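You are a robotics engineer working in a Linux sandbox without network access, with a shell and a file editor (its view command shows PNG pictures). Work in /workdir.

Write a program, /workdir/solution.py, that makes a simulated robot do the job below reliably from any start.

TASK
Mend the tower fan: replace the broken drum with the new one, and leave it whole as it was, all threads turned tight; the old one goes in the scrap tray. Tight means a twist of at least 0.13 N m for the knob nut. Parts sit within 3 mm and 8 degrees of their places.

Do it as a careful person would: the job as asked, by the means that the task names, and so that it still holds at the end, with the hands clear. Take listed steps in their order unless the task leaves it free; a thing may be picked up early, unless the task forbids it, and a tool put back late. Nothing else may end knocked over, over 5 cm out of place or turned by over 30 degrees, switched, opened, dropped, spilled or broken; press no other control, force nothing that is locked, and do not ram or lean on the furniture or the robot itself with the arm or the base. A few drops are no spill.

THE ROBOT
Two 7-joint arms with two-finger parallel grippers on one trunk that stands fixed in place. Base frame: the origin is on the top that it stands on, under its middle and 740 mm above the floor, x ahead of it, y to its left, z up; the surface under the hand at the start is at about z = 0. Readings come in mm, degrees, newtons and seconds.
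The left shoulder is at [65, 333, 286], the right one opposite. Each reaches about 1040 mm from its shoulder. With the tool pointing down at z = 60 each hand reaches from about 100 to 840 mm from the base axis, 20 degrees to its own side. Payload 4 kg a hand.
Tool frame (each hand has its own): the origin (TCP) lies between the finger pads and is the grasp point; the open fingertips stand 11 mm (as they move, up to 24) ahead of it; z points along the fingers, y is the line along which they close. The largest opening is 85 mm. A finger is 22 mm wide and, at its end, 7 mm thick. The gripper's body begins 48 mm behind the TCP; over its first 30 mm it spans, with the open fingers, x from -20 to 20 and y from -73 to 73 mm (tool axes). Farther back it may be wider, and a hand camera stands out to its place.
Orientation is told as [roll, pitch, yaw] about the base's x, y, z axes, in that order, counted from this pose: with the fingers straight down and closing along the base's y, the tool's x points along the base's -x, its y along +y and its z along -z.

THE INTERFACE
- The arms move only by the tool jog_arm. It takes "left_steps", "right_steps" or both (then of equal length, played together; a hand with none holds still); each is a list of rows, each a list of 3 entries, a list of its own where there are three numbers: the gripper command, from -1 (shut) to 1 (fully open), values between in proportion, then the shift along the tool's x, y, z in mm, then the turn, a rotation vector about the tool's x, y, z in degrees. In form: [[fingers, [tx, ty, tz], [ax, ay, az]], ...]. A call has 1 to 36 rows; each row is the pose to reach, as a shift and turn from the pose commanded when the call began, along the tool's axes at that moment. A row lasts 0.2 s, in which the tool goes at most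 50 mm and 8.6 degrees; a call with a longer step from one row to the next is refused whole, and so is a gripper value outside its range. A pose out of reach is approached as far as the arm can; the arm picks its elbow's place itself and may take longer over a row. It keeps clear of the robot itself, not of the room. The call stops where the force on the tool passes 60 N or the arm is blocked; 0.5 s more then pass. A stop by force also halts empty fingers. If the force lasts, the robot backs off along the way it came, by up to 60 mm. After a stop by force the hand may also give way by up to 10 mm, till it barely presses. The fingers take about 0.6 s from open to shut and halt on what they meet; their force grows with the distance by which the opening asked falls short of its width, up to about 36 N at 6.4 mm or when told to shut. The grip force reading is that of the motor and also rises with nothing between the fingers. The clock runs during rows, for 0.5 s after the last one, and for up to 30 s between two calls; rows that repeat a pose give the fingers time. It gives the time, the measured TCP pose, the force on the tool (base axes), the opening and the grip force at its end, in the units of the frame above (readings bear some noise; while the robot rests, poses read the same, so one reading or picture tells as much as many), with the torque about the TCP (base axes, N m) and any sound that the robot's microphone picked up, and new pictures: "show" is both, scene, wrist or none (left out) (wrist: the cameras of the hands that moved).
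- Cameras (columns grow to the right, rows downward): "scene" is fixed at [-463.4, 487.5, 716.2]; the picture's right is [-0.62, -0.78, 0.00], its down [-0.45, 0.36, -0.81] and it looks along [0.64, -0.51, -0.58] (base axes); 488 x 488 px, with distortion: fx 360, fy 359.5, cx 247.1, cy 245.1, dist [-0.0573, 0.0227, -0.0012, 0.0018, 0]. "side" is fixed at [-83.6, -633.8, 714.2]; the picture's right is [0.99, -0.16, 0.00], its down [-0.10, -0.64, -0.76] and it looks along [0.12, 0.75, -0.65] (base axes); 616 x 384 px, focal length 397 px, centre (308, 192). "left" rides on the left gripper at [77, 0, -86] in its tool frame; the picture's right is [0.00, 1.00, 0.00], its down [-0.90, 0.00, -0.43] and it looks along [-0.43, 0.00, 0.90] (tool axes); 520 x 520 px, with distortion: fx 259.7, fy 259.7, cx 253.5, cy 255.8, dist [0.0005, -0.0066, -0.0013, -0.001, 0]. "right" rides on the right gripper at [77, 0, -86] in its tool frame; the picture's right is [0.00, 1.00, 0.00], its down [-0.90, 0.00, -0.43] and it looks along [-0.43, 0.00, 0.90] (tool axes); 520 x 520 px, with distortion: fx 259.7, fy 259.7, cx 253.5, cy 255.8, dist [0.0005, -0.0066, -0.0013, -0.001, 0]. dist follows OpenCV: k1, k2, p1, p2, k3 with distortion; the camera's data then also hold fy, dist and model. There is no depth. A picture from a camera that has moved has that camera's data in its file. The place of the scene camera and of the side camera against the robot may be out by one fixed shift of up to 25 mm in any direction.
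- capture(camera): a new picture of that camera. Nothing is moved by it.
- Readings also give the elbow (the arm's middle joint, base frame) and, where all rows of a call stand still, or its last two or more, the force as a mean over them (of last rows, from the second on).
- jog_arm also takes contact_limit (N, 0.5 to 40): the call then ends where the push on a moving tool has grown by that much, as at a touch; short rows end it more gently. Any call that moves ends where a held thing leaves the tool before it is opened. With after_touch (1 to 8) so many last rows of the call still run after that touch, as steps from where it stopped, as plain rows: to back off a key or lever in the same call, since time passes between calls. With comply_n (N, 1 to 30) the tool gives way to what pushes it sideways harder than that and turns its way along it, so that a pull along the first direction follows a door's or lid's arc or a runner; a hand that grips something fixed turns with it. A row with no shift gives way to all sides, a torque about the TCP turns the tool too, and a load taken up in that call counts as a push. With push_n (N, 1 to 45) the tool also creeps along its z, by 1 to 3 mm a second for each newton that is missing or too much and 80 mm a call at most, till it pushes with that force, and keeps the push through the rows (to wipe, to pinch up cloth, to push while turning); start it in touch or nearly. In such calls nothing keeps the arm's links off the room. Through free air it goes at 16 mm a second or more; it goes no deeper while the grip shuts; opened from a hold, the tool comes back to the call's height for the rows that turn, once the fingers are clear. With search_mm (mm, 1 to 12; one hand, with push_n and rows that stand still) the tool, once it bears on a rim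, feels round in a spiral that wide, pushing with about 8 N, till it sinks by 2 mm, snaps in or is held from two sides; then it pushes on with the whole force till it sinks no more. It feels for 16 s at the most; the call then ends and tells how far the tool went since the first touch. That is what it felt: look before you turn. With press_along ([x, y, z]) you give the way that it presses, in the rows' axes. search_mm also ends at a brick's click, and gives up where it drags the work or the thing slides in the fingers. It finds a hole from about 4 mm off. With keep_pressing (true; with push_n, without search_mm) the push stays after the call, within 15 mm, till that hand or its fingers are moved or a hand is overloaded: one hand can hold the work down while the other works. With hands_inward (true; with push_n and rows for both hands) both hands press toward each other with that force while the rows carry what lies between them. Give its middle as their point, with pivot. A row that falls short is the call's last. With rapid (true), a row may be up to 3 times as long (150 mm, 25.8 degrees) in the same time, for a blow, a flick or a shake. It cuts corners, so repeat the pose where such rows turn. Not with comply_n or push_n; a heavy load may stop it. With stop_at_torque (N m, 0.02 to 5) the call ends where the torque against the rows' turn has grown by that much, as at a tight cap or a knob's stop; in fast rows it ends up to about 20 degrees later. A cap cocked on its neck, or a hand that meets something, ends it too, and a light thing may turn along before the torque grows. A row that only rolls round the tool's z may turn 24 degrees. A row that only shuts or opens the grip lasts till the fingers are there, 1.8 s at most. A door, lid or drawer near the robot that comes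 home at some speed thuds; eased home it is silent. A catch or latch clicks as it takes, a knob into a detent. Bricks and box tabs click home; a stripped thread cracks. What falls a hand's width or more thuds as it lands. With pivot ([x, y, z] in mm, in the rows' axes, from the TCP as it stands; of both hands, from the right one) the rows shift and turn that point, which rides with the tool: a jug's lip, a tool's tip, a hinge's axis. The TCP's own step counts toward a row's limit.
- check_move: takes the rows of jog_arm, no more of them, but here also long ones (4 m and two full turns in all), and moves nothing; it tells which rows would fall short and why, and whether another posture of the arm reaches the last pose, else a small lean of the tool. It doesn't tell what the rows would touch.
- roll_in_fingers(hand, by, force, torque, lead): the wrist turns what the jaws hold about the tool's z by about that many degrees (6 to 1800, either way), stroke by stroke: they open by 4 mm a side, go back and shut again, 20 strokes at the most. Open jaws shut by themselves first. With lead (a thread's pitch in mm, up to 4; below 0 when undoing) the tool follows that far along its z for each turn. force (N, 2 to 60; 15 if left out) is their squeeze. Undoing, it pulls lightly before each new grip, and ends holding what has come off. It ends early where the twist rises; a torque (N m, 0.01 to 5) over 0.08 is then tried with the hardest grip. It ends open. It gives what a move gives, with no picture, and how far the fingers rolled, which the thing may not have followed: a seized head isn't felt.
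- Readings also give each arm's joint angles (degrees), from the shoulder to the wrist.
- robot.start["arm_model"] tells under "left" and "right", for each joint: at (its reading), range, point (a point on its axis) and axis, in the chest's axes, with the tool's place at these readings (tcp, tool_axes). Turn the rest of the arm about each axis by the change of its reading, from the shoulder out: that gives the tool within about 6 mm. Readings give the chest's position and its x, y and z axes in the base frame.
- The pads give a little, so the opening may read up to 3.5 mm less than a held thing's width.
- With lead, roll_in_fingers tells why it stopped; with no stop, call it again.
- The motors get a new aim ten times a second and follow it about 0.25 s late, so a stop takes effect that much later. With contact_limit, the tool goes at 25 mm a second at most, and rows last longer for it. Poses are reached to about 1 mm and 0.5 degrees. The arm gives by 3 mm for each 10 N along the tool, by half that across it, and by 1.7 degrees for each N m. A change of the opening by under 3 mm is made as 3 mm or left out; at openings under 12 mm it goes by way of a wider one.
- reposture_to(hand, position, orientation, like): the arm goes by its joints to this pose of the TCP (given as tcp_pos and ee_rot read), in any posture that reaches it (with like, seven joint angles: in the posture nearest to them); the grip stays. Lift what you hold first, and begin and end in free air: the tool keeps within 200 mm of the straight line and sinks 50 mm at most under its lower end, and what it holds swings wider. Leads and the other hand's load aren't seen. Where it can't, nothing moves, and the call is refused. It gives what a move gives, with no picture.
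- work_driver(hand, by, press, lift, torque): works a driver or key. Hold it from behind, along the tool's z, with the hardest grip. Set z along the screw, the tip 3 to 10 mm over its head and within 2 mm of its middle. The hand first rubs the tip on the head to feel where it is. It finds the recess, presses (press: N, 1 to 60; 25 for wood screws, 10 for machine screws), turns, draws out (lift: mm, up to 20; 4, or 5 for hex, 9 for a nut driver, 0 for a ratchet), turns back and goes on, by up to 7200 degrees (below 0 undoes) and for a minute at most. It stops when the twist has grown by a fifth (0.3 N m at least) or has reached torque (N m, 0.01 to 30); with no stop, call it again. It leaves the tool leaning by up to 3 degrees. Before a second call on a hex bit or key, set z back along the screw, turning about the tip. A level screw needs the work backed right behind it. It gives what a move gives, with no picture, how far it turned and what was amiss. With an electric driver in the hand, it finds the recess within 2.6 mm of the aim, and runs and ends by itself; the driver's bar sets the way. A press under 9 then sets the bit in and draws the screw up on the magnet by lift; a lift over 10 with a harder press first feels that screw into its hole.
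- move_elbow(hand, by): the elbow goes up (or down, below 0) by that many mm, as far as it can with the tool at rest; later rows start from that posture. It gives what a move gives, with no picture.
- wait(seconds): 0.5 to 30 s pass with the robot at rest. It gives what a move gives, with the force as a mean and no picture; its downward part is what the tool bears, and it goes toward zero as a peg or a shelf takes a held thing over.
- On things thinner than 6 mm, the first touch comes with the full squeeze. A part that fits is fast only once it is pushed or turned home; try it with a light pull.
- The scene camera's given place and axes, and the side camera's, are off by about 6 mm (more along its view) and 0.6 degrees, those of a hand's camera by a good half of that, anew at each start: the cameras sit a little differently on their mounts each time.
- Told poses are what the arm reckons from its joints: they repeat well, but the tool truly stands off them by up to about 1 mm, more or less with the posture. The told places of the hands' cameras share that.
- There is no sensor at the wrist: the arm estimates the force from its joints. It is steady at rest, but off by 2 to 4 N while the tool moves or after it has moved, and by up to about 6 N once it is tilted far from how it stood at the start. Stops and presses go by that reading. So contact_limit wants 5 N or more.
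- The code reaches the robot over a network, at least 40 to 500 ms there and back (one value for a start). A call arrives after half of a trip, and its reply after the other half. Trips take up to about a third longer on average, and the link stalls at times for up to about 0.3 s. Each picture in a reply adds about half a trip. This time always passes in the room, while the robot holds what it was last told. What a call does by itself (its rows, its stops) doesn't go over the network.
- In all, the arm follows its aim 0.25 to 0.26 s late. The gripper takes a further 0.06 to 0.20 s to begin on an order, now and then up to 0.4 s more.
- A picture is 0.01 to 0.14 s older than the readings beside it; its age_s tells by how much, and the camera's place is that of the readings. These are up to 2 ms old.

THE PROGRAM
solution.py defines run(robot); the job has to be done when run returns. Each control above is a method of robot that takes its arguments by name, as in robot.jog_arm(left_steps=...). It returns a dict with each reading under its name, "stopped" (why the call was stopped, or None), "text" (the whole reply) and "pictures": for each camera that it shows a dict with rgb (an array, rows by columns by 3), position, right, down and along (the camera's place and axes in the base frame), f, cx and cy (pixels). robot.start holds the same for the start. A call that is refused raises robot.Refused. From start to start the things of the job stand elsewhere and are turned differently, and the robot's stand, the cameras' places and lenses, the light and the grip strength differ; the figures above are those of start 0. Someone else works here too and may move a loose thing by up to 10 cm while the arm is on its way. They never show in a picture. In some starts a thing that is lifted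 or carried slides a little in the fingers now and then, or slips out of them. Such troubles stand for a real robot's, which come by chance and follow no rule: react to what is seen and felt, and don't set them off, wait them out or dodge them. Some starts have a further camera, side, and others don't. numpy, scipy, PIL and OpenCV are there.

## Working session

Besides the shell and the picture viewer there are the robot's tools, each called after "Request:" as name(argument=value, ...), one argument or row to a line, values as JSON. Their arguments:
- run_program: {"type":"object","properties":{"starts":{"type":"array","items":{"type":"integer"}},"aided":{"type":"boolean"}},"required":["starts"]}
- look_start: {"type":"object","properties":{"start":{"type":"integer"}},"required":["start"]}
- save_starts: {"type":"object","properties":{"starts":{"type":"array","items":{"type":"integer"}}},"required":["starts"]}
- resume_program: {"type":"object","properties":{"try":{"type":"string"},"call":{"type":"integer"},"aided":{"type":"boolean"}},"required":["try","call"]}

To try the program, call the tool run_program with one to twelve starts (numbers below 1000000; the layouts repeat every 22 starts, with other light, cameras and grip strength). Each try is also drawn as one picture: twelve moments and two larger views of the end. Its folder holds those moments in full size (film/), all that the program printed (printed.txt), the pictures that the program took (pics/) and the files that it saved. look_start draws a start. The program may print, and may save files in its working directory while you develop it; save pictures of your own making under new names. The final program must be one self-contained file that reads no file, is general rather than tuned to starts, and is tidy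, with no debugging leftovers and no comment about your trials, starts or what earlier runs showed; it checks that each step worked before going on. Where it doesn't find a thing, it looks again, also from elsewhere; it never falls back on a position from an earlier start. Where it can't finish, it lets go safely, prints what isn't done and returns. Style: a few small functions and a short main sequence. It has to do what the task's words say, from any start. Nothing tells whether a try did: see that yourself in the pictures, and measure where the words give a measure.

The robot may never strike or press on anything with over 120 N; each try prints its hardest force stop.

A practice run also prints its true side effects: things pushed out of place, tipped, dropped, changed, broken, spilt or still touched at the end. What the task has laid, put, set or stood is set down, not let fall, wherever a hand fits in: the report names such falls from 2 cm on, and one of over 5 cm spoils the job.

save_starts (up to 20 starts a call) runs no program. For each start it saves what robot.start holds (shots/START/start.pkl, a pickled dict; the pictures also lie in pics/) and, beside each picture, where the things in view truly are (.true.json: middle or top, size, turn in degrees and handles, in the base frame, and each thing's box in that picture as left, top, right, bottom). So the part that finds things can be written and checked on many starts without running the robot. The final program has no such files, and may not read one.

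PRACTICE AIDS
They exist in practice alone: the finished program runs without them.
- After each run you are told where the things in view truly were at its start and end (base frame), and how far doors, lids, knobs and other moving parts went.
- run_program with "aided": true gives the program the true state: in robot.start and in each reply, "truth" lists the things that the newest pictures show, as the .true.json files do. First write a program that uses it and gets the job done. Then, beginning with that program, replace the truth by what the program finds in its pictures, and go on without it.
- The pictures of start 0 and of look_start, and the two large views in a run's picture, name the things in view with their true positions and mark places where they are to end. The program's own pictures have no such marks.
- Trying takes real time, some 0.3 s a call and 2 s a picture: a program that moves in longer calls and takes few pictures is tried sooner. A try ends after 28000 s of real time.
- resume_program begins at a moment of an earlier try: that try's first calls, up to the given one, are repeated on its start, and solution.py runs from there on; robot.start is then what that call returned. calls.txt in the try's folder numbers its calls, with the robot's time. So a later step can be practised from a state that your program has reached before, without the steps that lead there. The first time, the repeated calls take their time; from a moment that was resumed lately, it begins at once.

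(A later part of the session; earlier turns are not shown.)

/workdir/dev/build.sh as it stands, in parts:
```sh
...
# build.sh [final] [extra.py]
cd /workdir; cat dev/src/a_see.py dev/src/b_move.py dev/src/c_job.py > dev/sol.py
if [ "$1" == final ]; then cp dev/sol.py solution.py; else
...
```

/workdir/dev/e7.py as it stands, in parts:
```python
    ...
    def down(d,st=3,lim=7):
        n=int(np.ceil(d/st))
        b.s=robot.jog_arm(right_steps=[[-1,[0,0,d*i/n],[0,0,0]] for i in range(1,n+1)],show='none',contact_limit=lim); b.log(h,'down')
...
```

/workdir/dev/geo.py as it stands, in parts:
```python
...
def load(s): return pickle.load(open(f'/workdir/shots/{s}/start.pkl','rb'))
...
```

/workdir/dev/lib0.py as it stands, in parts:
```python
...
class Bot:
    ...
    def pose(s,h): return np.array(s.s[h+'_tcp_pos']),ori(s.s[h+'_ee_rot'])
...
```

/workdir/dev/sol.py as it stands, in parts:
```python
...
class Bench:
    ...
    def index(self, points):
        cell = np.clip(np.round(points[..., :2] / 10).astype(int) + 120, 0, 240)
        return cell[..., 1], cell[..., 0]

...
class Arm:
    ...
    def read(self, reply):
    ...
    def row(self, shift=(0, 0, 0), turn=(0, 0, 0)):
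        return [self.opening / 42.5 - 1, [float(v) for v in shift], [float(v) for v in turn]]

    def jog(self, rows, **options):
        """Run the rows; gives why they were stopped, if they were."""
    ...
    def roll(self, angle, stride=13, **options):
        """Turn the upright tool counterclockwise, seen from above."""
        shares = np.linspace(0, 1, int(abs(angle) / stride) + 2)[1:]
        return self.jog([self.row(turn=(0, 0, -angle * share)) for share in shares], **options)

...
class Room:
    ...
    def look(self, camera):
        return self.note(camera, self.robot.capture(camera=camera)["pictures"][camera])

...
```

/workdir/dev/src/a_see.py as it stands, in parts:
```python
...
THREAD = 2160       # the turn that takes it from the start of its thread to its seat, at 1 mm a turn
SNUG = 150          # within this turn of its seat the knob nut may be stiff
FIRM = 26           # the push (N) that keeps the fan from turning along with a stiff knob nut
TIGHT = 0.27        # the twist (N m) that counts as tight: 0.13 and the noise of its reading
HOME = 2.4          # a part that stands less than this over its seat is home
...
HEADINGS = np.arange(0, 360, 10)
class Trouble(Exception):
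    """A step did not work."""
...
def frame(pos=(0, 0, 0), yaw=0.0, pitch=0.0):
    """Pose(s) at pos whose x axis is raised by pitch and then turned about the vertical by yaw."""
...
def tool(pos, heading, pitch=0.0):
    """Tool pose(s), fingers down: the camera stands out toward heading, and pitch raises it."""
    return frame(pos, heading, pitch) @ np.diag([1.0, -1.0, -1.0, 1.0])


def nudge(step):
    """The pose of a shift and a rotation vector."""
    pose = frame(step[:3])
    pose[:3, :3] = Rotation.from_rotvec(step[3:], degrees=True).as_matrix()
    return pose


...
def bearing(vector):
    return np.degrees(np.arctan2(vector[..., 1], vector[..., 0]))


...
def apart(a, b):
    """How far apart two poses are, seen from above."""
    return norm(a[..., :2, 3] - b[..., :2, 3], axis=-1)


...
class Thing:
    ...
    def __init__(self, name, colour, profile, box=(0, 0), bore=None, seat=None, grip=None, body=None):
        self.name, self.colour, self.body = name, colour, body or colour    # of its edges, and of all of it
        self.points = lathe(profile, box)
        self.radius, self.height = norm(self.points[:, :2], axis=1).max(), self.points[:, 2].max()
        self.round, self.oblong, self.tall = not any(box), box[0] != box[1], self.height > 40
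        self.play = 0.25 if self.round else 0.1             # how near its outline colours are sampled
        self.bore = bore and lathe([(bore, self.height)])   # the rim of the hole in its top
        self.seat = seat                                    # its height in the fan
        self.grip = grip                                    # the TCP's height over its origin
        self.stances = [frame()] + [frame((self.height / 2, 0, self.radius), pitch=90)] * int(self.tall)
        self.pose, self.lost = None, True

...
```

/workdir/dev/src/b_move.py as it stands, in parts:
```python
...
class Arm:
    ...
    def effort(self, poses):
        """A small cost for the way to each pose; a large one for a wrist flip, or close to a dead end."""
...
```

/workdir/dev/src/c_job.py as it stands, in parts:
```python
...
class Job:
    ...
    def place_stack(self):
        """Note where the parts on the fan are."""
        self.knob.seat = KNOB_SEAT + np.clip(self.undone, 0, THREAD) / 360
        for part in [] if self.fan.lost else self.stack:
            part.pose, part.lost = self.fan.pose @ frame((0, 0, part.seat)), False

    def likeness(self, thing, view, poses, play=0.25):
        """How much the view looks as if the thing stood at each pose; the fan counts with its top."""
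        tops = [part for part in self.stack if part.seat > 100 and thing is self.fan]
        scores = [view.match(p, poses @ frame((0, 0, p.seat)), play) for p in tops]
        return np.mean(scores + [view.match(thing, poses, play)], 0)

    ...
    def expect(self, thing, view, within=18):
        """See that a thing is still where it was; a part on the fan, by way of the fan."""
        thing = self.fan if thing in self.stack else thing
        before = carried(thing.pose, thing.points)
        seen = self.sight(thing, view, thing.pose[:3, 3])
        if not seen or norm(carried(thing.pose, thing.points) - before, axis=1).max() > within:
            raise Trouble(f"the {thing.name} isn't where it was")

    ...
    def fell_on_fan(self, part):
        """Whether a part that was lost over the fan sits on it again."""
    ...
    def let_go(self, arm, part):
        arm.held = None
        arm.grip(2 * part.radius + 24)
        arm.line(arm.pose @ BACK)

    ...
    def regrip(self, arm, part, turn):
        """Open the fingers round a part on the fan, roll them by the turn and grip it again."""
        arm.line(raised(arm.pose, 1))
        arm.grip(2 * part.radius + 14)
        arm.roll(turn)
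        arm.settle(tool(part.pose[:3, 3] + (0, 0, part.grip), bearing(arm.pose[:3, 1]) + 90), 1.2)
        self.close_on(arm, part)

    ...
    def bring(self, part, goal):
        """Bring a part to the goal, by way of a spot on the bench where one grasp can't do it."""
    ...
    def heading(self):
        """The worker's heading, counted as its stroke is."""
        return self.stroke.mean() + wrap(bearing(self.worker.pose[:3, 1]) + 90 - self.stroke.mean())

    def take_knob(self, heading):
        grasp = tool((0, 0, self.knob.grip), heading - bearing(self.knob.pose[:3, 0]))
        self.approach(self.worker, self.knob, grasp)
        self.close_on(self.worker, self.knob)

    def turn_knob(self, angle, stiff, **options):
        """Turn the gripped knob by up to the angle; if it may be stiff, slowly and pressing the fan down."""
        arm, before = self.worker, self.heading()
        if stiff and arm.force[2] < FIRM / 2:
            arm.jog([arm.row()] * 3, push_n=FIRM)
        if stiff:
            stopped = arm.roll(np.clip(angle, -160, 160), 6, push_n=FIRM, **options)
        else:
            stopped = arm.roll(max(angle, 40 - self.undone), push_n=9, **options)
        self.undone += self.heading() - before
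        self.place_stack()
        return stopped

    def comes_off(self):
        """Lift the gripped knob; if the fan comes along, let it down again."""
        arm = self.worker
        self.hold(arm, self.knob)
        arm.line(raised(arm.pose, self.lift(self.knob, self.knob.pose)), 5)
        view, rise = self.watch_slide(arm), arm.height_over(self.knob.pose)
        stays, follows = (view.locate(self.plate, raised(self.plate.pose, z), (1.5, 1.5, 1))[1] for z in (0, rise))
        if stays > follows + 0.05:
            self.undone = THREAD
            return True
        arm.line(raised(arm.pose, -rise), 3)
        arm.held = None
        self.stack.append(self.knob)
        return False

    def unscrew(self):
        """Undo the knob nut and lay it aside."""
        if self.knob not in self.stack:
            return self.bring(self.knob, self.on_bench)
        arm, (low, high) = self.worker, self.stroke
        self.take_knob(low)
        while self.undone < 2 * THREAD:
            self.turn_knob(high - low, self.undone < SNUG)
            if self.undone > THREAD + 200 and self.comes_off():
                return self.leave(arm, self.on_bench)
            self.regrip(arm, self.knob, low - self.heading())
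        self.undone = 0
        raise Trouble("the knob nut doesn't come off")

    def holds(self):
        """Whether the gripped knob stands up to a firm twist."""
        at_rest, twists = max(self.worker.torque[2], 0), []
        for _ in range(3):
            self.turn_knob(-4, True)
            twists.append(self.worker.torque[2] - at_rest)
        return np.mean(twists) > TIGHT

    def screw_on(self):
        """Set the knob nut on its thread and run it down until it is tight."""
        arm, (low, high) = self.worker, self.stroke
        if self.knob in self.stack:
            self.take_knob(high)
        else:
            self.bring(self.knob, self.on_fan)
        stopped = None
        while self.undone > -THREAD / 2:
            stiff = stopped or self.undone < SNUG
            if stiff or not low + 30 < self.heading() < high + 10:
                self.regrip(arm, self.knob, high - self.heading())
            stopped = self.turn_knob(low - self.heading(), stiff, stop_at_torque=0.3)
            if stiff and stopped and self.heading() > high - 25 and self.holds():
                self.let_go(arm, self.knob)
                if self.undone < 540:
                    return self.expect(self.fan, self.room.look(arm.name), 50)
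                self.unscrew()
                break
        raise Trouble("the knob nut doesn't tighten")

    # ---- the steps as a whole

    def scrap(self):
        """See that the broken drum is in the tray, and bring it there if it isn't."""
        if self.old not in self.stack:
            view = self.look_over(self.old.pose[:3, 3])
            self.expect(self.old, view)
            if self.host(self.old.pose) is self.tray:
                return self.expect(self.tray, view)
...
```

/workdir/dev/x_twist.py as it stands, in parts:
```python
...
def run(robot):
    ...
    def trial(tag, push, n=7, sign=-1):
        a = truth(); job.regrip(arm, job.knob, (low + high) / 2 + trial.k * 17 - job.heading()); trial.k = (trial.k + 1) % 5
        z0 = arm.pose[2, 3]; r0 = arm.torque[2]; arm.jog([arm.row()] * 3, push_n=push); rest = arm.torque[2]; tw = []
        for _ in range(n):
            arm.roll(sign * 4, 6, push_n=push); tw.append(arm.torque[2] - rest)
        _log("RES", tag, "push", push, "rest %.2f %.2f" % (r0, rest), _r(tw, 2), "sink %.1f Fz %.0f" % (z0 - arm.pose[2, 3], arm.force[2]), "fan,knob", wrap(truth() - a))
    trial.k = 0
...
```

Request:
run_program(
  starts=[99,55,90,1001,86,79,1010,1007],
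  aided=true,
)

```text
start 99: the program ran to its end; ended at 229 s after 162 calls; force stops 0; side effects: none; picture: runs/029_start99/film.png
truly, at the start (base frame, mm): tower fan foot middle [86.0, -91.0, 74.0], turned -30.0 degrees; drum middle [186.0, -181.0, 45.0], turned 158.0 degrees; louvre sleeve middle [86.0, -91.0, 75.0], turned -30.0 degrees; top plate middle [86.0, -91.0, 131.0], turned -30.0 degrees; knob nut middle [86.0, -91.0, 147.0], turned -30.0 degrees; scrap tray top [395.0, -453.0, 4.0], turned -16.0 degrees; scrap tray middle [395.0, -453.0, 14.0], turned -16.0 degrees; tower fan leaflet middle [230.0, 29.0, 133.0], turned -45.0 degrees; blower drum carton middle [721.0, -297.0, 55.0], turned -43.0 degrees
truly, at the end (base frame, mm): tower fan foot middle [86.0, -92.0, 74.0], turned -24.0 degrees; drum middle [186.0, -181.0, 45.0], turned 158.0 degrees; louvre sleeve middle [86.0, -92.0, 75.0], turned -23.0 degrees; top plate middle [86.0, -92.0, 131.0], turned 54.0 degrees; knob nut middle [86.0, -92.0, 147.0], turned -47.0 degrees; scrap tray top [395.0, -453.0, 4.0], turned -16.0 degrees; tower fan leaflet middle [230.0, 29.0, 133.0], turned -45.0 degrees

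start 55: the program ran to its end; ended at 183 s after 158 calls; force stops 0; side effects: none; picture: runs/029_start55/film.png
truly, at the start (base frame, mm): tower fan foot middle [86.0, -91.0, 74.0], turned -30.0 degrees; drum middle [186.0, -181.0, 45.0], turned 158.0 degrees; louvre sleeve middle [86.0, -91.0, 75.0], turned -30.0 degrees; top plate middle [86.0, -91.0, 131.0], turned -30.0 degrees; knob nut middle [86.0, -91.0, 147.0], turned -30.0 degrees; broken drum middle [86.0, -91.0, 76.0], turned -30.0 degrees; scrap tray top [395.0, -453.0, 4.0], turned -16.0 degrees; scrap tray middle [395.0, -453.0, 14.0], turned -16.0 degrees; tower fan leaflet middle [230.0, 29.0, 133.0], turned -45.0 degrees; blower drum carton middle [721.0, -297.0, 55.0], turned -43.0 degrees
truly, at the end (base frame, mm): tower fan foot middle [86.0, -89.0, 74.0], turned -35.0 degrees; drum middle [186.0, -181.0, 45.0], turned 158.0 degrees; louvre sleeve middle [86.0, -89.0, 75.0], turned -35.0 degrees; top plate middle [86.0, -89.0, 131.0], turned -32.0 degrees; knob nut middle [86.0, -89.0, 147.0], turned -66.0 degrees; broken drum middle [86.0, -90.0, 76.0], turned -35.0 degrees; scrap tray top [395.0, -453.0, 4.0], turned -16.0 degrees; tower fan leaflet middle [230.0, 29.0, 133.0], turned -45.0 degrees; scrap tray middle [395.0, -453.0, 14.0], turned -16.0 degrees

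start 90: the program ran to its end; ended at 178 s after 158 calls; force stops 0; side effects: none; picture: runs/029_start90/film.png
truly, at the start (base frame, mm): tower fan foot middle [63.0, 147.0, 74.0], turned 117.0 degrees; drum middle [235.0, 224.0, 45.0], turned 117.0 degrees; louvre sleeve middle [63.0, 147.0, 75.0], turned 117.0 degrees; top plate middle [63.0, 147.0, 131.0], turned 117.0 degrees; knob nut middle [63.0, 147.0, 147.0], turned 117.0 degrees; broken drum middle [63.0, 147.0, 76.0], turned 117.0 degrees; scrap tray top [186.0, 528.0, 4.0], turned 79.0 degrees; scrap tray middle [186.0, 528.0, 14.0], turned 79.0 degrees
truly, at the end (base frame, mm): tower fan foot middle [65.0, 145.0, 74.0], turned 117.0 degrees; drum middle [235.0, 224.0, 45.0], turned 117.0 degrees; louvre sleeve middle [66.0, 145.0, 75.0], turned 118.0 degrees; top plate middle [66.0, 144.0, 131.0], turned 175.0 degrees; knob nut middle [65.0, 145.0, 147.0], turned 91.0 degrees; broken drum middle [65.0, 145.0, 76.0], turned 117.0 degrees; scrap tray top [186.0, 528.0, 4.0], turned 79.0 degrees; tower fan leaflet middle [-190.0, 176.0, 133.0], turned 98.0 degrees; scrap tray middle [186.0, 528.0, 14.0], turned 79.0 degrees

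start 1001: the program ran to its end; ended at 252 s after 158 calls; force stops 0; side effects: none; picture: runs/029_start1001/film.png
truly, at the start (base frame, mm): tower fan foot middle [86.0, -91.0, 74.0], turned -30.0 degrees; drum middle [186.0, -181.0, 45.0], turned 158.0 degrees; louvre sleeve middle [86.0, -91.0, 75.0], turned -30.0 degrees; top plate middle [86.0, -91.0, 131.0], turned -30.0 degrees; knob nut middle [86.0, -91.0, 147.0], turned -30.0 degrees; scrap tray top [395.0, -453.0, 4.0], turned -16.0 degrees; tower fan leaflet middle [230.0, 29.0, 133.0], turned -45.0 degrees; scrap tray middle [395.0, -453.0, 14.0], turned -16.0 degrees
truly, at the end (base frame, mm): tower fan foot middle [87.0, -91.0, 74.0], turned -39.0 degrees; drum middle [186.0, -181.0, 45.0], turned 158.0 degrees; louvre sleeve middle [87.0, -91.0, 75.0], turned -39.0 degrees; top plate middle [88.0, -91.0, 131.0], turned -31.0 degrees; knob nut middle [87.0, -91.0, 147.0], turned -70.0 degrees; scrap tray top [395.0, -453.0, 4.0], turned -16.0 degrees; tower fan leaflet middle [230.0, 29.0, 133.0], turned -45.0 degrees

start 86: the program ran to its end; ended at 168 s after 156 calls; force stops 0; side effects: none; picture: runs/029_start86/film.png
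truly, at the start (base frame, mm): tower fan foot middle [102.0, 169.0, 74.0], turned -20.0 degrees; drum middle [105.0, 34.0, 45.0], turned 14.0 degrees; louvre sleeve middle [102.0, 169.0, 75.0], turned -20.0 degrees; top plate middle [102.0, 169.0, 131.0], turned -20.0 degrees; knob nut middle [102.0, 169.0, 147.0], turned -20.0 degrees; scrap tray top [195.0, -202.0, 4.0], turned -112.0 degrees; tower fan leaflet middle [428.0, 209.0, 133.0], turned -102.0 degrees
truly, at the end (base frame, mm): tower fan foot middle [104.0, 169.0, 74.0], turned -21.0 degrees; drum middle [105.0, 34.0, 45.0], turned 14.0 degrees; louvre sleeve middle [104.0, 169.0, 75.0], turned -20.0 degrees; top plate middle [104.0, 170.0, 131.0], turned 44.0 degrees; knob nut middle [104.0, 169.0, 147.0], turned -52.0 degrees; broken drum middle [104.0, 169.0, 76.0], turned -21.0 degrees; scrap tray top [195.0, -202.0, 4.0], turned -112.0 degrees; tower fan leaflet middle [428.0, 209.0, 133.0], turned -102.0 degrees; scrap tray middle [195.0, -202.0, 14.0], turned -112.0 degrees

start 79: the program ran to its end; ended at 182 s after 166 calls; force stops 0; side effects: none; picture: runs/029_start79/film.png
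truly, at the start (base frame, mm): tower fan foot middle [321.0, -248.0, 74.0], turned -28.0 degrees; drum middle [187.0, -312.0, 45.0], turned 82.0 degrees; louvre sleeve middle [321.0, -248.0, 75.0], turned -28.0 degrees; top plate middle [321.0, -248.0, 131.0], turned -28.0 degrees; knob nut middle [321.0, -248.0, 147.0], turned -28.0 degrees; broken drum middle [321.0, -248.0, 76.0], turned -28.0 degrees; scrap tray top [260.0, -516.0, 4.0], turned -142.0 degrees; tower fan leaflet middle [520.0, -195.0, 133.0], turned -89.0 degrees; blower drum carton middle [500.0, -720.0, 55.0], turned -88.0 degrees; scrap tray middle [260.0, -516.0, 14.0], turned -142.0 degrees
truly, at the end (base frame, mm): tower fan foot middle [321.0, -252.0, 74.0], turned -28.0 degrees; drum middle [187.0, -312.0, 45.0], turned 82.0 degrees; louvre sleeve middle [321.0, -252.0, 75.0], turned -28.0 degrees; top plate middle [322.0, -252.0, 131.0], turned 24.0 degrees; knob nut middle [321.0, -252.0, 147.0], turned -53.0 degrees; broken drum middle [321.0, -252.0, 76.0], turned -28.0 degrees; scrap tray top [260.0, -516.0, 4.0], turned -142.0 degrees; tower fan leaflet middle [520.0, -195.0, 133.0], turned -89.0 degrees; scrap tray middle [260.0, -516.0, 14.0], turned -142.0 degrees; blower drum carton middle [500.0, -720.0, 55.0], turned -88.0 degrees

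start 1010: the program ran to its end; ended at 185 s after 157 calls; force stops 0; side effects: none; picture: runs/029_start1010/film.png
truly, at the start (base frame, mm): tower fan foot middle [102.0, 169.0, 74.0], turned -20.0 degrees; drum middle [105.0, 34.0, 45.0], turned 14.0 degrees; louvre sleeve middle [102.0, 169.0, 75.0], turned -20.0 degrees; top plate middle [102.0, 169.0, 131.0], turned -20.0 degrees; knob nut middle [102.0, 169.0, 147.0], turned -20.0 degrees; scrap tray top [195.0, -202.0, 4.0], turned -112.0 degrees; tower fan leaflet middle [428.0, 209.0, 133.0], turned -102.0 degrees; scrap tray middle [195.0, -202.0, 14.0], turned -112.0 degrees
truly, at the end (base frame, mm): tower fan foot middle [104.0, 170.0, 74.0], turned -23.0 degrees; drum middle [105.0, 34.0, 45.0], turned 14.0 degrees; louvre sleeve middle [103.0, 170.0, 75.0], turned -22.0 degrees; top plate middle [103.0, 171.0, 131.0], turned 1.0 degrees; knob nut middle [104.0, 170.0, 147.0], turned -48.0 degrees; scrap tray top [195.0, -202.0, 4.0], turned -112.0 degrees; tower fan leaflet middle [428.0, 209.0, 133.0], turned -102.0 degrees; scrap tray middle [195.0, -202.0, 14.0], turned -112.0 degrees

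start 1007: the program ran to its end; ended at 230 s after 158 calls; force stops 0; side effects: none; picture: runs/029_start1007/film.png
truly, at the start (base frame, mm): tower fan foot middle [226.0, 71.0, 74.0], turned -96.0 degrees; drum middle [72.0, 221.0, 45.0], turned -9.0 degrees; louvre sleeve middle [226.0, 71.0, 75.0], turned -96.0 degrees; top plate middle [226.0, 71.0, 131.0], turned -96.0 degrees; knob nut middle [226.0, 71.0, 147.0], turned -96.0 degrees; broken drum middle [226.0, 71.0, 76.0], turned -96.0 degrees; scrap tray top [112.0, -158.0, 4.0], turned -61.0 degrees; tower fan leaflet middle [420.0, 230.0, 133.0], turned -97.0 degrees
truly, at the end (base frame, mm): tower fan foot middle [227.0, 72.0, 74.0], turned -94.0 degrees; drum middle [72.0, 221.0, 45.0], turned -9.0 degrees; louvre sleeve middle [227.0, 72.0, 75.0], turned -93.0 degrees; top plate middle [227.0, 72.0, 131.0], turned -15.0 degrees; knob nut middle [227.0, 72.0, 147.0], turned -118.0 degrees; broken drum middle [226.0, 72.0, 76.0], turned -94.0 degrees; scrap tray top [112.0, -158.0, 4.0], turned -61.0 degrees; tower fan leaflet middle [420.0, 230.0, 133.0], turned -97.0 degrees; scrap tray middle [112.0, -158.0, 14.0], turned -61.0 degrees
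```

```bash
cd /workdir && for d in runs/029_*; do echo $d; grep "RES" $d/log.txt | sed -e 's/.*RES //' -e 's/, /,/g' -e 's/  */ /g' -e 's/0\./\./g' -e 's/fan,knob/fk/' -e 's/push //'; done
```

```text
runs/029_start1001
seat 10 rest .02 .08 [.19,.16,.23,.28,.31,.39,.51] sink .0 Fz 10 fk [ . -27.]
seat 14 rest .02 -.06 [.5,.5,.43,.57,.75,.81,.8] sink 2.0 Fz 14 fk [-1. -8.]
loose 14 rest .02 -.03 [-.06,.03,-.02,.03,.02] sink .1 Fz 15 fk [ -2. -2.]
loose 14 rest -.01 -.01 [.04,.04,.02,.01,.01] sink .2 Fz 14 fk [ -1. -2.]
loose 14 rest -.08 -.09 [.09,.09,.09,.06,.07] sink .2 Fz 15 fk [ . -19.]
stroke turned 99 True fk [ . -99.]
again 14 rest .03 -.03 [.36,.47,.51,.37,.26,.45,.48] sink 1.1 Fz 12 fk [ -1. -16.]
again 18 rest -.03 -.07 [.68,.42,.55,.56,.4,.37,.47] sink 3.4 Fz 18 fk [-2. -9.]
runs/029_start1007
seat 10 rest .23 .26 [.23,.33,.13,.08,.12,.24,.26] sink 2.2 Fz 7 fk [ . -16.]
seat 14 rest .27 .35 [.42,.22,.08,.21,.35,.12,.27] sink 4.0 Fz 14 fk [ . -6.]
loose 14 rest .19 .16 [.01,.05,-.05,.21,.08] sink .4 Fz 14 fk [ . -21.]
loose 14 rest .20 .25 [.13,.0,.1,-.14,.08] sink .4 Fz 13 fk [ 1. -2.]
loose 14 rest .15 .28 [.08,.0,-.01,.12,-.1] sink .7 Fz 16 fk [ . -2.]
stroke turned 125 True fk [ 3. -115.]
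again 14 rest .12 .20 [.4,.53,.31,.36,.42,.19,.4] sink 4.7 Fz 14 fk [-1. -9.]
again 18 rest .16 .13 [.18,.45,.52,.4,.35,.23,.42] sink 4.2 Fz 18 fk [ . -4.]
runs/029_start1010
seat 10 rest -.13 -.16 [.34,.4,.21,.35,.24,.42,.55] sink .8 Fz 12 fk [ -1. -23.]
seat 14 rest .07 .08 [.57,.34,.27,.33,.36,.32,.15] sink 3.2 Fz 12 fk [-1. -6.]
loose 14 rest -.07 -.10 [.09,-.07,.07,.15,.02] sink .2 Fz 14 fk [ . -2.]
loose 14 rest .09 .09 [-.17,-.17,-.07,-.01,-.13] sink .0 Fz 16 fk [ . -2.]
loose 14 rest -.08 -.09 [-.05,.14,.15,-.08,.15] sink .2 Fz 11 fk [ . -2.]
stroke turned 117 True fk [ . -111.]
again 14 rest -.13 -.09 [.36,.36,.46,.54,.23,.08,.3] sink 2.6 Fz 13 fk [ . -1.]
again 18 rest .07 .08 [.35,.18,.29,.23,.18,.33,.46] sink 5.0 Fz 16 fk [-1. -5.]
runs/029_start55
seat 10 rest .03 .02 [.22,.36,.39,.4,.51,.39,.69] sink .2 Fz 7 fk [ . -27.]
seat 14 rest .03 -.02 [.63,.61,.26,.63,.73,.85,.71] sink 2.4 Fz 14 fk [-2. -8.]
loose 14 rest .18 .22 [-.1,-.22,-.2,-.09,-.15] sink .1 Fz 14 fk [ -1. -2.]
loose 14 rest .19 .04 [-.01,.02,.13,.03,.12] sink .0 Fz 15 fk [ . -2.]
loose 14 rest .09 .08 [.09,-.08,-.03,-.01,.1] sink .1 Fz 14 fk [ . -19.]
stroke turned 100 True fk [ . -10.]
again 14 rest .18 .08 [.23,.51,.36,.47,.31,.46,.46] sink 1.2 Fz 14 fk [ . -16.]
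again 18 rest -.13 -.08 [.74,.76,.55,.62,.4,.68,.92] sink 3.4 Fz 16 fk [-2. -6.]
runs/029_start79
seat 10 rest -.12 -.12 [.06,.32,.24,.28,.45,.32,.08] sink .9 Fz 9 fk [ . -18.]
seat 14 rest -.08 -.14 [.35,.45,.48,.56,.45,.34,.4] sink 2.9 Fz 13 fk [-1. -8.]
loose 14 rest -.14 -.16 [.11,.06,.14,.07,.09] sink .4 Fz 13 fk [ -1. -2.]
loose 14 rest -.17 -.20 [.02,.05,.08,.22,.12] sink .6 Fz 13 fk [ . -19.]
loose 14 rest -.15 -.15 [.1,.05,-.02,.11,.08] sink .4 Fz 14 fk [ . -21.]
stroke turned 102 True fk [ 1. -96.]
again 14 rest -.10 -.02 [.19,.27,.39,.26,.49,.18,.3] sink 2.1 Fz 12 fk [ -1. -16.]
again 18 rest -.05 -.09 [.14,.17,.34,.6,.36,.36,.33] sink 4.8 Fz 16 fk [ . -1.]
runs/029_start86
seat 10 rest -.05 .02 [.07,.12,.18,.24,.35,.29,.2] sink 1.4 Fz 10 fk [ -1. -2.]
seat 14 rest -.12 -.13 [.19,.14,.02,.42,.39,.52,.5] sink 4.0 Fz 14 fk [-1. -5.]
loose 14 rest -.10 -.10 [.04,.03,.06,.11,.0] sink 1.0 Fz 12 fk [ -1. -19.]
loose 14 rest -.04 -.05 [-.01,-.01,.11,.14,.08] sink 1.3 Fz 14 fk [ . -17.]
loose 14 rest -.03 -.02 [.04,.03,-.14,-.08,-.03] sink .4 Fz 12 fk [ . -21.]
stroke turned 125 True fk [ 2. -117.]
again 14 rest .02 .01 [.28,.24,.16,.12,.3,.31,.35] sink 3.9 Fz 14 fk [-1. -6.]
again 18 rest .08 .12 [.14,.18,.1,.22,.14,.41,.6] sink 4.3 Fz 18 fk [ . -5.]
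runs/029_start90
seat 10 rest .01 .08 [.22,.27,.33,.33,.39,.41,.41] sink 1.7 Fz 8 fk [ . -17.]
seat 14 rest .09 .26 [.03,.05,-.12,.29,.26,.39,.32] sink 3.8 Fz 14 fk [ -2. -11.]
loose 14 rest .16 .18 [.08,.04,.1,.04,.02] sink 1.2 Fz 14 fk [ . -21.]
loose 14 rest .17 .14 [.08,.06,.05,.08,.05] sink 1.8 Fz 14 fk [ . -2.]
loose 14 rest .00 .00 [.14,.07,.07,.08,.13] sink 1.5 Fz 12 fk [ . -18.]
stroke turned 83 True fk [ 1. -71.]
again 14 rest .13 .15 [.14,.38,.07,.21,.39,.18,.22] sink 3.7 Fz 12 fk [ . -15.]
again 18 rest .28 .19 [-.02,.18,.29,.37,.29,.27,.42] sink 4.4 Fz 19 fk [ -1. -12.]
runs/029_start99
seat 10 rest -.15 -.14 [.32,.13,.39,.47,.34,.24,.13] sink 1.7 Fz 8 fk [ . -15.]
seat 14 rest -.23 -.22 [.3,.42,.33,.61,.48,.34,.41] sink 4.3 Fz 13 fk [ . -4.]
loose 14 rest -.16 -.16 [.06,.07,-.04,.05,-.07] sink .7 Fz 14 fk [ . -2.]
loose 14 rest -.05 -.04 [-.07,-.11,.04,-.06,-.09] sink .5 Fz 14 fk [ -1. -19.]
loose 14 rest .09 .09 [-.01,-.03,-.12,-.14,-.1] sink .6 Fz 14 fk [ 1. -2.]
stroke turned 140 True fk [ 1. -129.]
again 14 rest -.05 -.12 [.28,.28,.57,.32,.23,.24,.34] sink 4.9 Fz 12 fk [ . -2.]
again 18 rest .18 .11 [.24,.17,.14,.13,.26,.24,.03] sink 4.7 Fz 17 fk [ . -3.]
```

```bash
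cd /workdir; python3 - <<'E'
import json,glob
for s,k in ((98,'knob nut'),(102,'louvre sleeve'),(91,'louvre sleeve')):
    last=None; print(s)
    for f in sorted(glob.glob('/workdir/runs/028_start%d/truth_*.json'%s)):
        T={t['name']:t for t in json.load(open(f))}
        if k in T and 'centre' in T[k]:
            v=(T[k]['centre'],T[k]['tilt'])
            if last is None or abs(v[1]-last[1])>10 or sum(abs(a-b) for a,b in zip(v[0],last[0]))>25: print('  ',f[-8:-5],v,T[k]['yaw']); last=v
E
grep -n "TROUBLE\|= lower" runs/028_start98/log.txt | cut -c1-120 | tail -22
```

```text
98
   006 ([192.0, -202.0, 147.0], 0) -36.0
   091 ([194.0, -201.0, 177.0], 0) -5.0
   094 ([299.0, -123.0, 59.0], 0) 1.0
   099 ([300.0, -125.0, 9.0], 0) 0.0
   278 ([385.0, -106.0, 9.0], 180) -111.0
   300 ([191.0, -201.0, 177.0], 180) -136.0
   312 ([198.0, -202.0, 156.0], 180) -136.0
   320 ([298.0, -124.0, 60.0], 179) -117.0
   336 ([299.0, -124.0, 9.0], 180) -116.0
   340 ([191.0, -202.0, 176.0], 180) -135.0
   351 ([195.0, -195.0, 157.0], 180) -136.0
   359 ([300.0, -124.0, 58.0], 180) -116.0
   373 ([300.0, -125.0, 9.0], 180) -116.0
   378 ([192.0, -202.0, 176.0], 180) -135.0
   387 ([197.0, -204.0, 157.0], 180) -134.0
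   410 ([135.0, -299.0, 9.0], 0) -1.0
102
   003 ([218.0, -180.0, 75.0], 0) -155.0
   124 ([324.0, -52.0, 101.0], 0) -133.0
   129 ([325.0, -52.0, 53.0], 0) -133.0
   210 ([205.0, -88.0, 48.0], 94) 178.0
   260 ([308.0, 22.0, 97.0], 94) 63.0
   263 ([308.0, 22.0, 41.0], 94) 63.0
   279 ([252.0, 77.0, 106.0], 180) 33.0
   282 ([251.0, 78.0, 53.0], 180) 33.0
   304 ([217.0, -181.0, 221.0], 180) 82.0
   309 ([218.0, -182.0, 80.0], 180) 82.0
   389 ([299.0, -23.0, 102.0], 177) -176.0
   394 ([296.0, -26.0, 53.0], 180) -176.0
   410 ([218.0, -182.0, 221.0], 180) -98.0
   415 ([218.0, -184.0, 80.0], 180) -99.0
   495 ([299.0, -22.0, 102.0], 178) -173.0
   500 ([298.0, -21.0, 53.0], 180) -173.0
   517 ([218.0, -186.0, 220.0], 178) 12.0
   523 ([217.0, -187.0, 80.0], 179) 9.0
   599 ([321.0, -48.0, 101.0], 178) -158.0
   602 ([320.0, -48.0, 54.0], 179) -159.0
   618 ([219.0, -186.0, 221.0], 180) 147.0
   622 ([220.0, -188.0, 81.0], 177) 145.0
91
   006 ([233.0, -200.0, 75.0], 0) -23.0
   134 ([149.0, -25.0, 103.0], 0) -30.0
   139 ([150.0, -24.0, 53.0], 0) -30.0
   217 ([-64.0, -193.0, 29.0], 90) 19.0
420: 433.4 #235 = lower sleeve -0.9 cpu 0.0
463: 460.4 #258 = lower top plate -0.7 cpu 0.0
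496: 483.4 #276 ! TROUBLE in hold_over the knob nut has slipped out of the fingers
550: 519.5 #306 = lower knob nut 2.8 cpu 0.1
556: 538.3 #309 = lower knob nut 2.7 cpu 0.1
562: 557.2 #312 = lower knob nut 2.5 cpu 0.1
568: 576.1 #315 = lower knob nut 2.4 cpu 0.1
570: 577.6 #316 ! TROUBLE in fit_on the knob nut doesn't go home
582: 589.2 #322 = lower knob nut -1.2 cpu 0.0
628: 612.9 #345 = lower knob nut 4.0 cpu 0.1
634: 632.0 #348 = lower knob nut 3.9 cpu 0.1
640: 651.0 #351 = lower knob nut 3.9 cpu 0.1
646: 670.1 #354 = lower knob nut 4.0 cpu 0.1
648: 671.6 #355 ! TROUBLE in fit_on the knob nut doesn't go home
660: 683.6 #361 = lower knob nut -0.1 cpu 0.0
706: 707.7 #384 = lower knob nut 3.9 cpu 0.1
712: 726.8 #387 = lower knob nut 3.7 cpu 0.1
718: 745.5 #390 = lower knob nut 2.7 cpu 0.1
721: 763.6 #392 = lower knob nut 0.4 cpu 0.0
736: 795.1 #406 ! TROUBLE in screw_on the fingers missed the knob nut
749: 799.0 #410 ! TROUBLE in approach the fan isn't where it was
778: 819.8 #426 ! TROUBLE in screw_on the fingers missed the knob nut
```

```bash
cd /workdir && python3 - <<'E'
p='dev/src/c_job.py'; s=open(p).read()
a=s.index('    def turn_knob('); b=s.index('    def comes_off(')
s=s[:a]+'''    def turn_knob(self, angle, push=0, **options):
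        """Turn the gripped knob by up to the angle; where it may be stiff, slowly and pushing the fan down."""
        arm, before = self.worker, self.heading()
        if push and arm.force[2] < push / 2:
            arm.jog([arm.row()] * 3, push_n=push)
        if push:
            stopped = arm.roll(np.clip(angle, -160, 160), 6, push_n=push, **options)
        else:
            stopped = arm.roll(max(angle, 40 - self.undone), push_n=9, **options)
        self.undone += self.heading() - before
        self.place_stack()
        return stopped

'''+s[b:]
s=s.replace("self.turn_knob(high - low, self.undone < SNUG)","self.turn_knob(high - low, FIRM * (self.undone < SNUG))")
a=s.index('    def holds('); b=s.index('    # ---- the steps as a whole')
s=s[:a]+'''    def holds(self):
        """Whether the knob stands up to a firm twist, in a fresh grip with the fingertips clear of the plate."""
        arm, twists = self.worker, []
        self.regrip(arm, self.knob, self.stroke[1] - self.heading())
        at_rest = arm.torque[2]
        for _ in range(7):
            self.turn_knob(-4, GENTLE)
            twists.append(arm.torque[2] - at_rest)
            if sum(twists[-3:]) / 3 > TIGHT:
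                return True
        return False

    def screw_on(self):
        """Set the knob nut on its thread and run it down until it is tight."""
        arm, (low, high) = self.worker, self.stroke
        if self.knob in self.stack:
            self.take_knob(high)
        else:
            self.bring(self.knob, self.on_fan)
        while self.undone > -THREAD / 2:
            if not low + 30 < self.heading() < high + 10:
                self.regrip(arm, self.knob, high - self.heading())
            stopped = self.turn_knob(low - self.heading(), GENTLE * (self.undone < SNUG), stop_at_torque=0.3)
            if (stopped or self.undone < 0) and self.holds() and (self.undone < 0 or self.holds()):
                self.let_go(arm, self.knob)
                if self.undone < 540:
                    return self.expect(self.fan, self.room.look(arm.name), 50)
                self.unscrew()
                break
        raise Trouble("the knob nut doesn't tighten")

'''+s[b:]
open(p,'w').write(s)
p='dev/src/a_see.py'; s=open(p).read()
s=s.replace('''FIRM = 26           # the push (N) that keeps the fan from turning along with a stiff knob nut
''','''FIRM = 26           # the push (N) that keeps the fan from turning while the knob nut is broken loose
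GENTLE = 11         # the push while it is tightened; under more, the fingers would slide down on to the plate
''')
open(p,'w').write(s)
E
dev/build.sh; dev/fk 3 5 2>&1 | cut -c1-250; sed -n '/def holds/,/return False/p' dev/src/c_job.py; cat dev/t18.py
```

```text
1205 dev/sol.py
3 OK t474 cpu45 lifts 9 {'leaflet': (9, '#158'), 'play': (25, '#152')} 
5 OK t471 cpu48 lifts 9 {'fall': (25, '#214')} 
    def holds(self):
        """Whether the knob stands up to a firm twist, in a fresh grip with the fingertips clear of the plate."""
        arm, twists = self.worker, []
        self.regrip(arm, self.knob, self.stroke[1] - self.heading())
        at_rest = arm.torque[2]
        for _ in range(7):
            self.turn_knob(-4, GENTLE)
            twists.append(arm.torque[2] - at_rest)
            if sum(twists[-3:]) / 3 > TIGHT:
                return True
        return False
import re,glob,ast,sys
for d in sorted(glob.glob('runs/%s_start*'%sys.argv[1])):
    L=[l for l in open(d+'/log.txt') if ' jog_' in l or '= holds' in l]
    def P(l):
        v=re.search(r'-> (\[.*?\]) (\[.*?\]) F (\[.*?\])',l); return ast.literal_eval(v[1])[2],float(re.search(r'Tz (\S+)',l)[1]),ast.literal_eval(v[2])[2],ast.literal_eval(v[3])[2]
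    for i,l in enumerate(L):
        if '= holds' in l:
            k=i-1
            while 'stop_at_torque' not in L[k]: k-=1
            r=P(L[k]); b=P(L[k-1]); a=P(L[i+1])
            print(d[-2:],l.split('holds')[1].split('cpu')[0].strip().ljust(20),'turned %4.0f'%((b[2]-r[2])%360),'T before %5.2f stop %5.2f after %5.2f'%(b[1],r[1],P(L[i+2])[1]),'net',['%5.2f'%(P(x)[1]-r[1]) for x in L[k+1:i]],'z',r[0],P(L[i-1])[0])
```

```bash
cd /workdir && W=200 dev/lg 027 1007 243 252; python3 - <<'E'
import json,glob
# who gets moved, and when
for d in sorted(glob.glob('/workdir/runs/01[789]_*')+glob.glob('/workdir/runs/02[3578]_*')):
    L=[l.strip()[:110] for l in open(d+'/log.txt') if "TROUBLE" in l and ("where it was" in l or 'meet' in l or 'missed' in l)]
    if L and '/01' not in d[:17] or L and '019' in d: print(d[14:],[l.split('TROUBLE in ')[1] for l in L][:3])
E
```

```text
 482.1 #243 jog_ r 1 ([0,0,0],[0,0,0]) -> [226.2,72.4,149.7] [-0.1,-0.1,35.2] F [-1.3,-0.4,-0.6] Tz 0.11 w 82.5 
 483.7 #244 jog_ r 3 ([0,0,-69.9],[0,0,0]) -> [226.4,72.5,220] [-0.1,-0.1,35.2] F [-3.1,-0.2,-1.2] Tz 0.25 w 82.5 
 483.7 #245 fit [('fan','[226.3,72.4,0] y-4.9 t0.0',0.72)] 
 483.7 #245 = weigh fan 0.61
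 483.7 #245 = sight fan True [226.3,72.4,0] y-4.9 t0.0 TRUE [227,73] z0.0 y-95.0 t0
 483.7 #245 > screw_on
 483.7 #245 > bring knob nut on_fan
 483.7 #245 = plan knob nut cost 0.4 right [0,0,27.5] y-140.0 t0.0
 483.7 #245 > approach right knob nut 
 483.7 #245 = route right 6 rows to [73,578,98,147,0] cost [0,0.1] z [184,98]
 487.6 #247 jog_ r 6 ([-86.5,125.3,122.2],[-0,0,-5]) -> [225.4,225.3,97] [-0.2,0.2,40.1] F [-2.1,-1,-2.6] Tz 0.13 w 55.6 
 487.6 #248 fit [('knob nut','[225.1,224.5,0] y0.0 t0.0',0.9)] 
 487.6 #248 = weigh knob nut 1.03
 487.6 #248 = sight knob nut True [225.1,224.5,0] y0.0 t0.0 TRUE [226,225] z0.0 y-58.0 t0
 490.0 #249 jog_ r 5 {'contact_limit': 8} ([0.2,-0.3,24.8],[-0,-0,0]) -> [224.8,223.5,71.8] [-0.1,0.1,40.1] F [-1.2,0.3,0.7] Tz 0.25 w 55.6 
 492.6 #250 jog_ r 9 {'contact_limit': 8} ([-0.4,0.3,40.7],[-0,-0,0]) -> [225.2,224.7,31.6] [-0.1,0.1,40.1] F [0.8,-1.2,-1.5] Tz 0.25 w 55.6 
 493.7 #251 jog_ r 1 ([0.1,-0,4],[-0,-0,0]) -> [225.3,224.5,27.4] [-0.1,0.1,40.1] F [-0.9,-1.2,-2] Tz 0.25 w 55.6 
 493.7 #252 fit [('knob nut','[225.1,224.5,0] y0.0 t0.0',0.0)] 
019_start47 ["hold_over the fan isn't where it was"]
019_start54 ["hold_over the scrap tray isn't where it was"]
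019_start55 ["approach the fan isn't where it was"]
019_start59 ["approach the knob nut isn't where it was"]
019_start65 ['approach the fingers meet something at the broken drum', 'approach the fingers meet something at the broken drum', 'approach the fingers meet something at the broken drum']
027_start1007 ["approach the knob nut isn't where it was"]
028_start102 ["approach the sleeve isn't where it was"]
028_start98 ['screw_on the fingers missed the knob nut', "approach the fan isn't where it was", 'screw_on the fingers missed the knob nut']
028_start99 ['screw_on the fingers missed the knob nut', "approach the fan isn't where it was"]
```

```bash
cd /workdir && awk 'length>116 {print FILENAME":"FNR": "length": "$0}' dev/src/*.py | cut -c9-200; python3 -m pyflakes dev/sol.py 2>&1 | head
```

```text
a_see.py:120: 121:             return tool((0, 0, (0.62 if abs(pitch) <= 90 else 0.38) * self.height), HEADINGS, pitch) @ frame((0, 0, -12))
b_move.py:93: 120:             self.aim = self.aim @ nudge(np.r_[shift, turn] * np.clip(max(norm(shift) / 2.5, norm(turn) / 1.5), 0.25, 1))
b_move.py:152: 117:         cost = abs(ends - start) @ (1 / 100, 1 / 500, 0, 1 / 300, 0) + 5 * (flips & (abs(ends - start)[..., 4] > 55))
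b_move.py:170: 118:         upper = np.stack([span[..., 0] / level * np.sin(lean), span[..., 1] / level * np.sin(lean), np.cos(lean)], -1)
b_move.py:176: 136:         play = [60 - abs(twist), (reach - 252) / 2, (726 - reach) / 2, 113 - bend, bend - 15, 168 - abs(bearing(forearm)), 115 - inward]
c_job.py:14: 117:         self.sleeve = Thing("sleeve", "white", [(29, 0), (29, 106)], bore=25, seat=22, grip=98, body="grey and teal")
c_job.py:51: 117:         return (share + trust > 0.42) * share * (self.likeness(thing, view, pose[None], thing.play)[0] + trust), pose
c_job.py:78: 122:         costs = np.array([self.room.cost(arm, poses, arm.width) + arm.effort(poses) + 5 * bool(arm.held) for arm in arms])
c_job.py:97: 119:         if thing.seat and thing.pose is not None and apart(thing.pose, self.fan.pose) < 30 and self.fell_on_fan(thing):
c_job.py:216: 128:             options += [(sweep[a:b + 1].max() + costs[:, a:b + 1].max(0).min() + 200 / (b - a), arm, azimuth + headings[[a, b]])
python3.13: No module named pyflakes
```

```bash
cd /workdir && python3 - <<'E'
def sub(p,pairs):
    s=open(p).read()
    for a,b in pairs:
        assert s.count(a)==1,a
        s=s.replace(a,b)
    open(p,'w').write(s)
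sub('dev/src/a_see.py',[
('''            return tool((0, 0, (0.62 if abs(pitch) <= 90 else 0.38) * self.height), HEADINGS, pitch) @ frame((0, 0, -12))
''','''            share = 0.62 if abs(pitch) <= 90 else 0.38
            return tool((0, 0, share * self.height), HEADINGS, pitch) @ frame((0, 0, -12))
'''),
('''        self.name, self.colour, self.body = name, colour, body or colour    # of its edges, and of all of it
''','''        self.name = name
        self.colour, self.body = colour, body or colour     # the colour of its edges, and of all of it
'''),
])
sub('dev/src/b_move.py',[
('''            self.aim = self.aim @ nudge(np.r_[shift, turn] * np.clip(max(norm(shift) / 2.5, norm(turn) / 1.5), 0.25, 1))
''','''            miss = max(norm(shift) / 2.5, norm(turn) / 1.5)
            self.aim = self.aim @ nudge(np.r_[shift, turn] * np.clip(miss, 0.25, 1))
'''),
('''        cost = abs(ends - start) @ (1 / 100, 1 / 500, 0, 1 / 300, 0) + 5 * (flips & (abs(ends - start)[..., 4] > 55))
''','''        change = abs(ends - start)
        cost = change @ (1 / 100, 1 / 500, 0, 1 / 300, 0) + 5 * (flips & (change[..., 4] > 55))
'''),
('''        upper = np.stack([span[..., 0] / level * np.sin(lean), span[..., 1] / level * np.sin(lean), np.cos(lean)], -1)
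''','''        out = np.sin(lean) / level
        upper = np.stack([span[..., 0] * out, span[..., 1] * out, np.cos(lean)], -1)
'''),
('''        play = [60 - abs(twist), (reach - 252) / 2, (726 - reach) / 2, 113 - bend, bend - 15, 168 - abs(bearing(forearm)), 115 - inward]
''','''        play = [115 - inward, 60 - abs(twist),                          # the shoulder
                (reach - 252) / 2, (726 - reach) / 2,                   # the elbow
                113 - bend, bend - 15, 168 - abs(bearing(forearm))]     # the wrist
'''),
])
sub('dev/src/c_job.py',[
('''[(29, 0), (29, 106)], bore=25, seat=22, grip=98, body="grey and teal")''','''[(29, 0), (29, 106)],
                            bore=25, seat=22, grip=98, body="grey and teal")'''),
('''        return (share + trust > 0.42) * share * (self.likeness(thing, view, pose[None], thing.play)[0] + trust), pose
''','''        score = share * (self.likeness(thing, view, pose[None], thing.play)[0] + trust)
        return score * (share + trust > 0.42), pose
'''),
('''        costs = np.array([self.room.cost(arm, poses, arm.width) + arm.effort(poses) + 5 * bool(arm.held) for arm in arms])
''','''        costs = np.array([self.room.cost(arm, poses, arm.width) + arm.effort(poses) + 5 * bool(arm.held)
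                          for arm in arms])
'''),
('''        if thing.seat and thing.pose is not None and apart(thing.pose, self.fan.pose) < 30 and self.fell_on_fan(thing):
''','''        over_fan = thing.seat and thing.pose is not None and apart(thing.pose, self.fan.pose) < 30
        if over_fan and self.fell_on_fan(thing):
'''),
('''            options += [(sweep[a:b + 1].max() + costs[:, a:b + 1].max(0).min() + 200 / (b - a), arm, azimuth + headings[[a, b]])
                        for a in range(len(headings)) for b in range(a + 12, len(headings), 6)]
''','''            for a in range(len(headings)):
                for b in range(a + 12, len(headings), 6):
                    cost = sweep[a:b + 1].max() + costs[:, a:b + 1].max(0).min() + 200 / (b - a)
                    options.append((cost, arm, azimuth + headings[[a, b]]))
'''),
('''            if (stopped or self.undone < 0) and self.holds() and (self.undone < 0 or self.holds()):
                self.let_go(arm, self.knob)
''','''            if (stopped or self.undone < 0) and self.holds():
                if self.undone > 0 and not self.holds():        # tight sooner than due: make sure
                    continue
                self.let_go(arm, self.knob)
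'''),
])
E
cat > dev/t18.py <<'E'
import re,glob,ast,sys,json
for d in sorted(glob.glob('runs/%s_start*'%sys.argv[1])):
    L=[l for l in open(d+'/log.txt') if ' jog_' in l or '= holds' in l]
    def P(l):
        v=re.search(r'-> (\[.*?\]) (\[.*?\]) F (\[.*?\])',l); return ast.literal_eval(v[1])[2],float(re.search(r'Tz (\S+)',l)[1])
    for i,l in enumerate(L):
        if '= holds' in l:
            k=i-1
            while 'push_n' in L[k]: k-=1
            r=P(L[k]); print(d[14:].ljust(5),l.split('holds')[1].split('cpu')[0].strip().ljust(18),'rest %5.2f net'%r[1],' '.join('%5.2f'%(P(x)[1]-r[1]) for x in L[k+1:i] if re.search(r'jog_ . 1 ',x)),'| z',r[0],P(L[i-1])[0])
E
dev/build.sh; dev/fk 1011 1016 2>&1 | cut -c1-200
```

```text
1220 dev/sol.py
1011 OK t522 cpu47 lifts 9 {'fall': (25, '#263')} 
1016 OK t455 cpu47 lifts 9 {'fall': (25, '#170')} 
```

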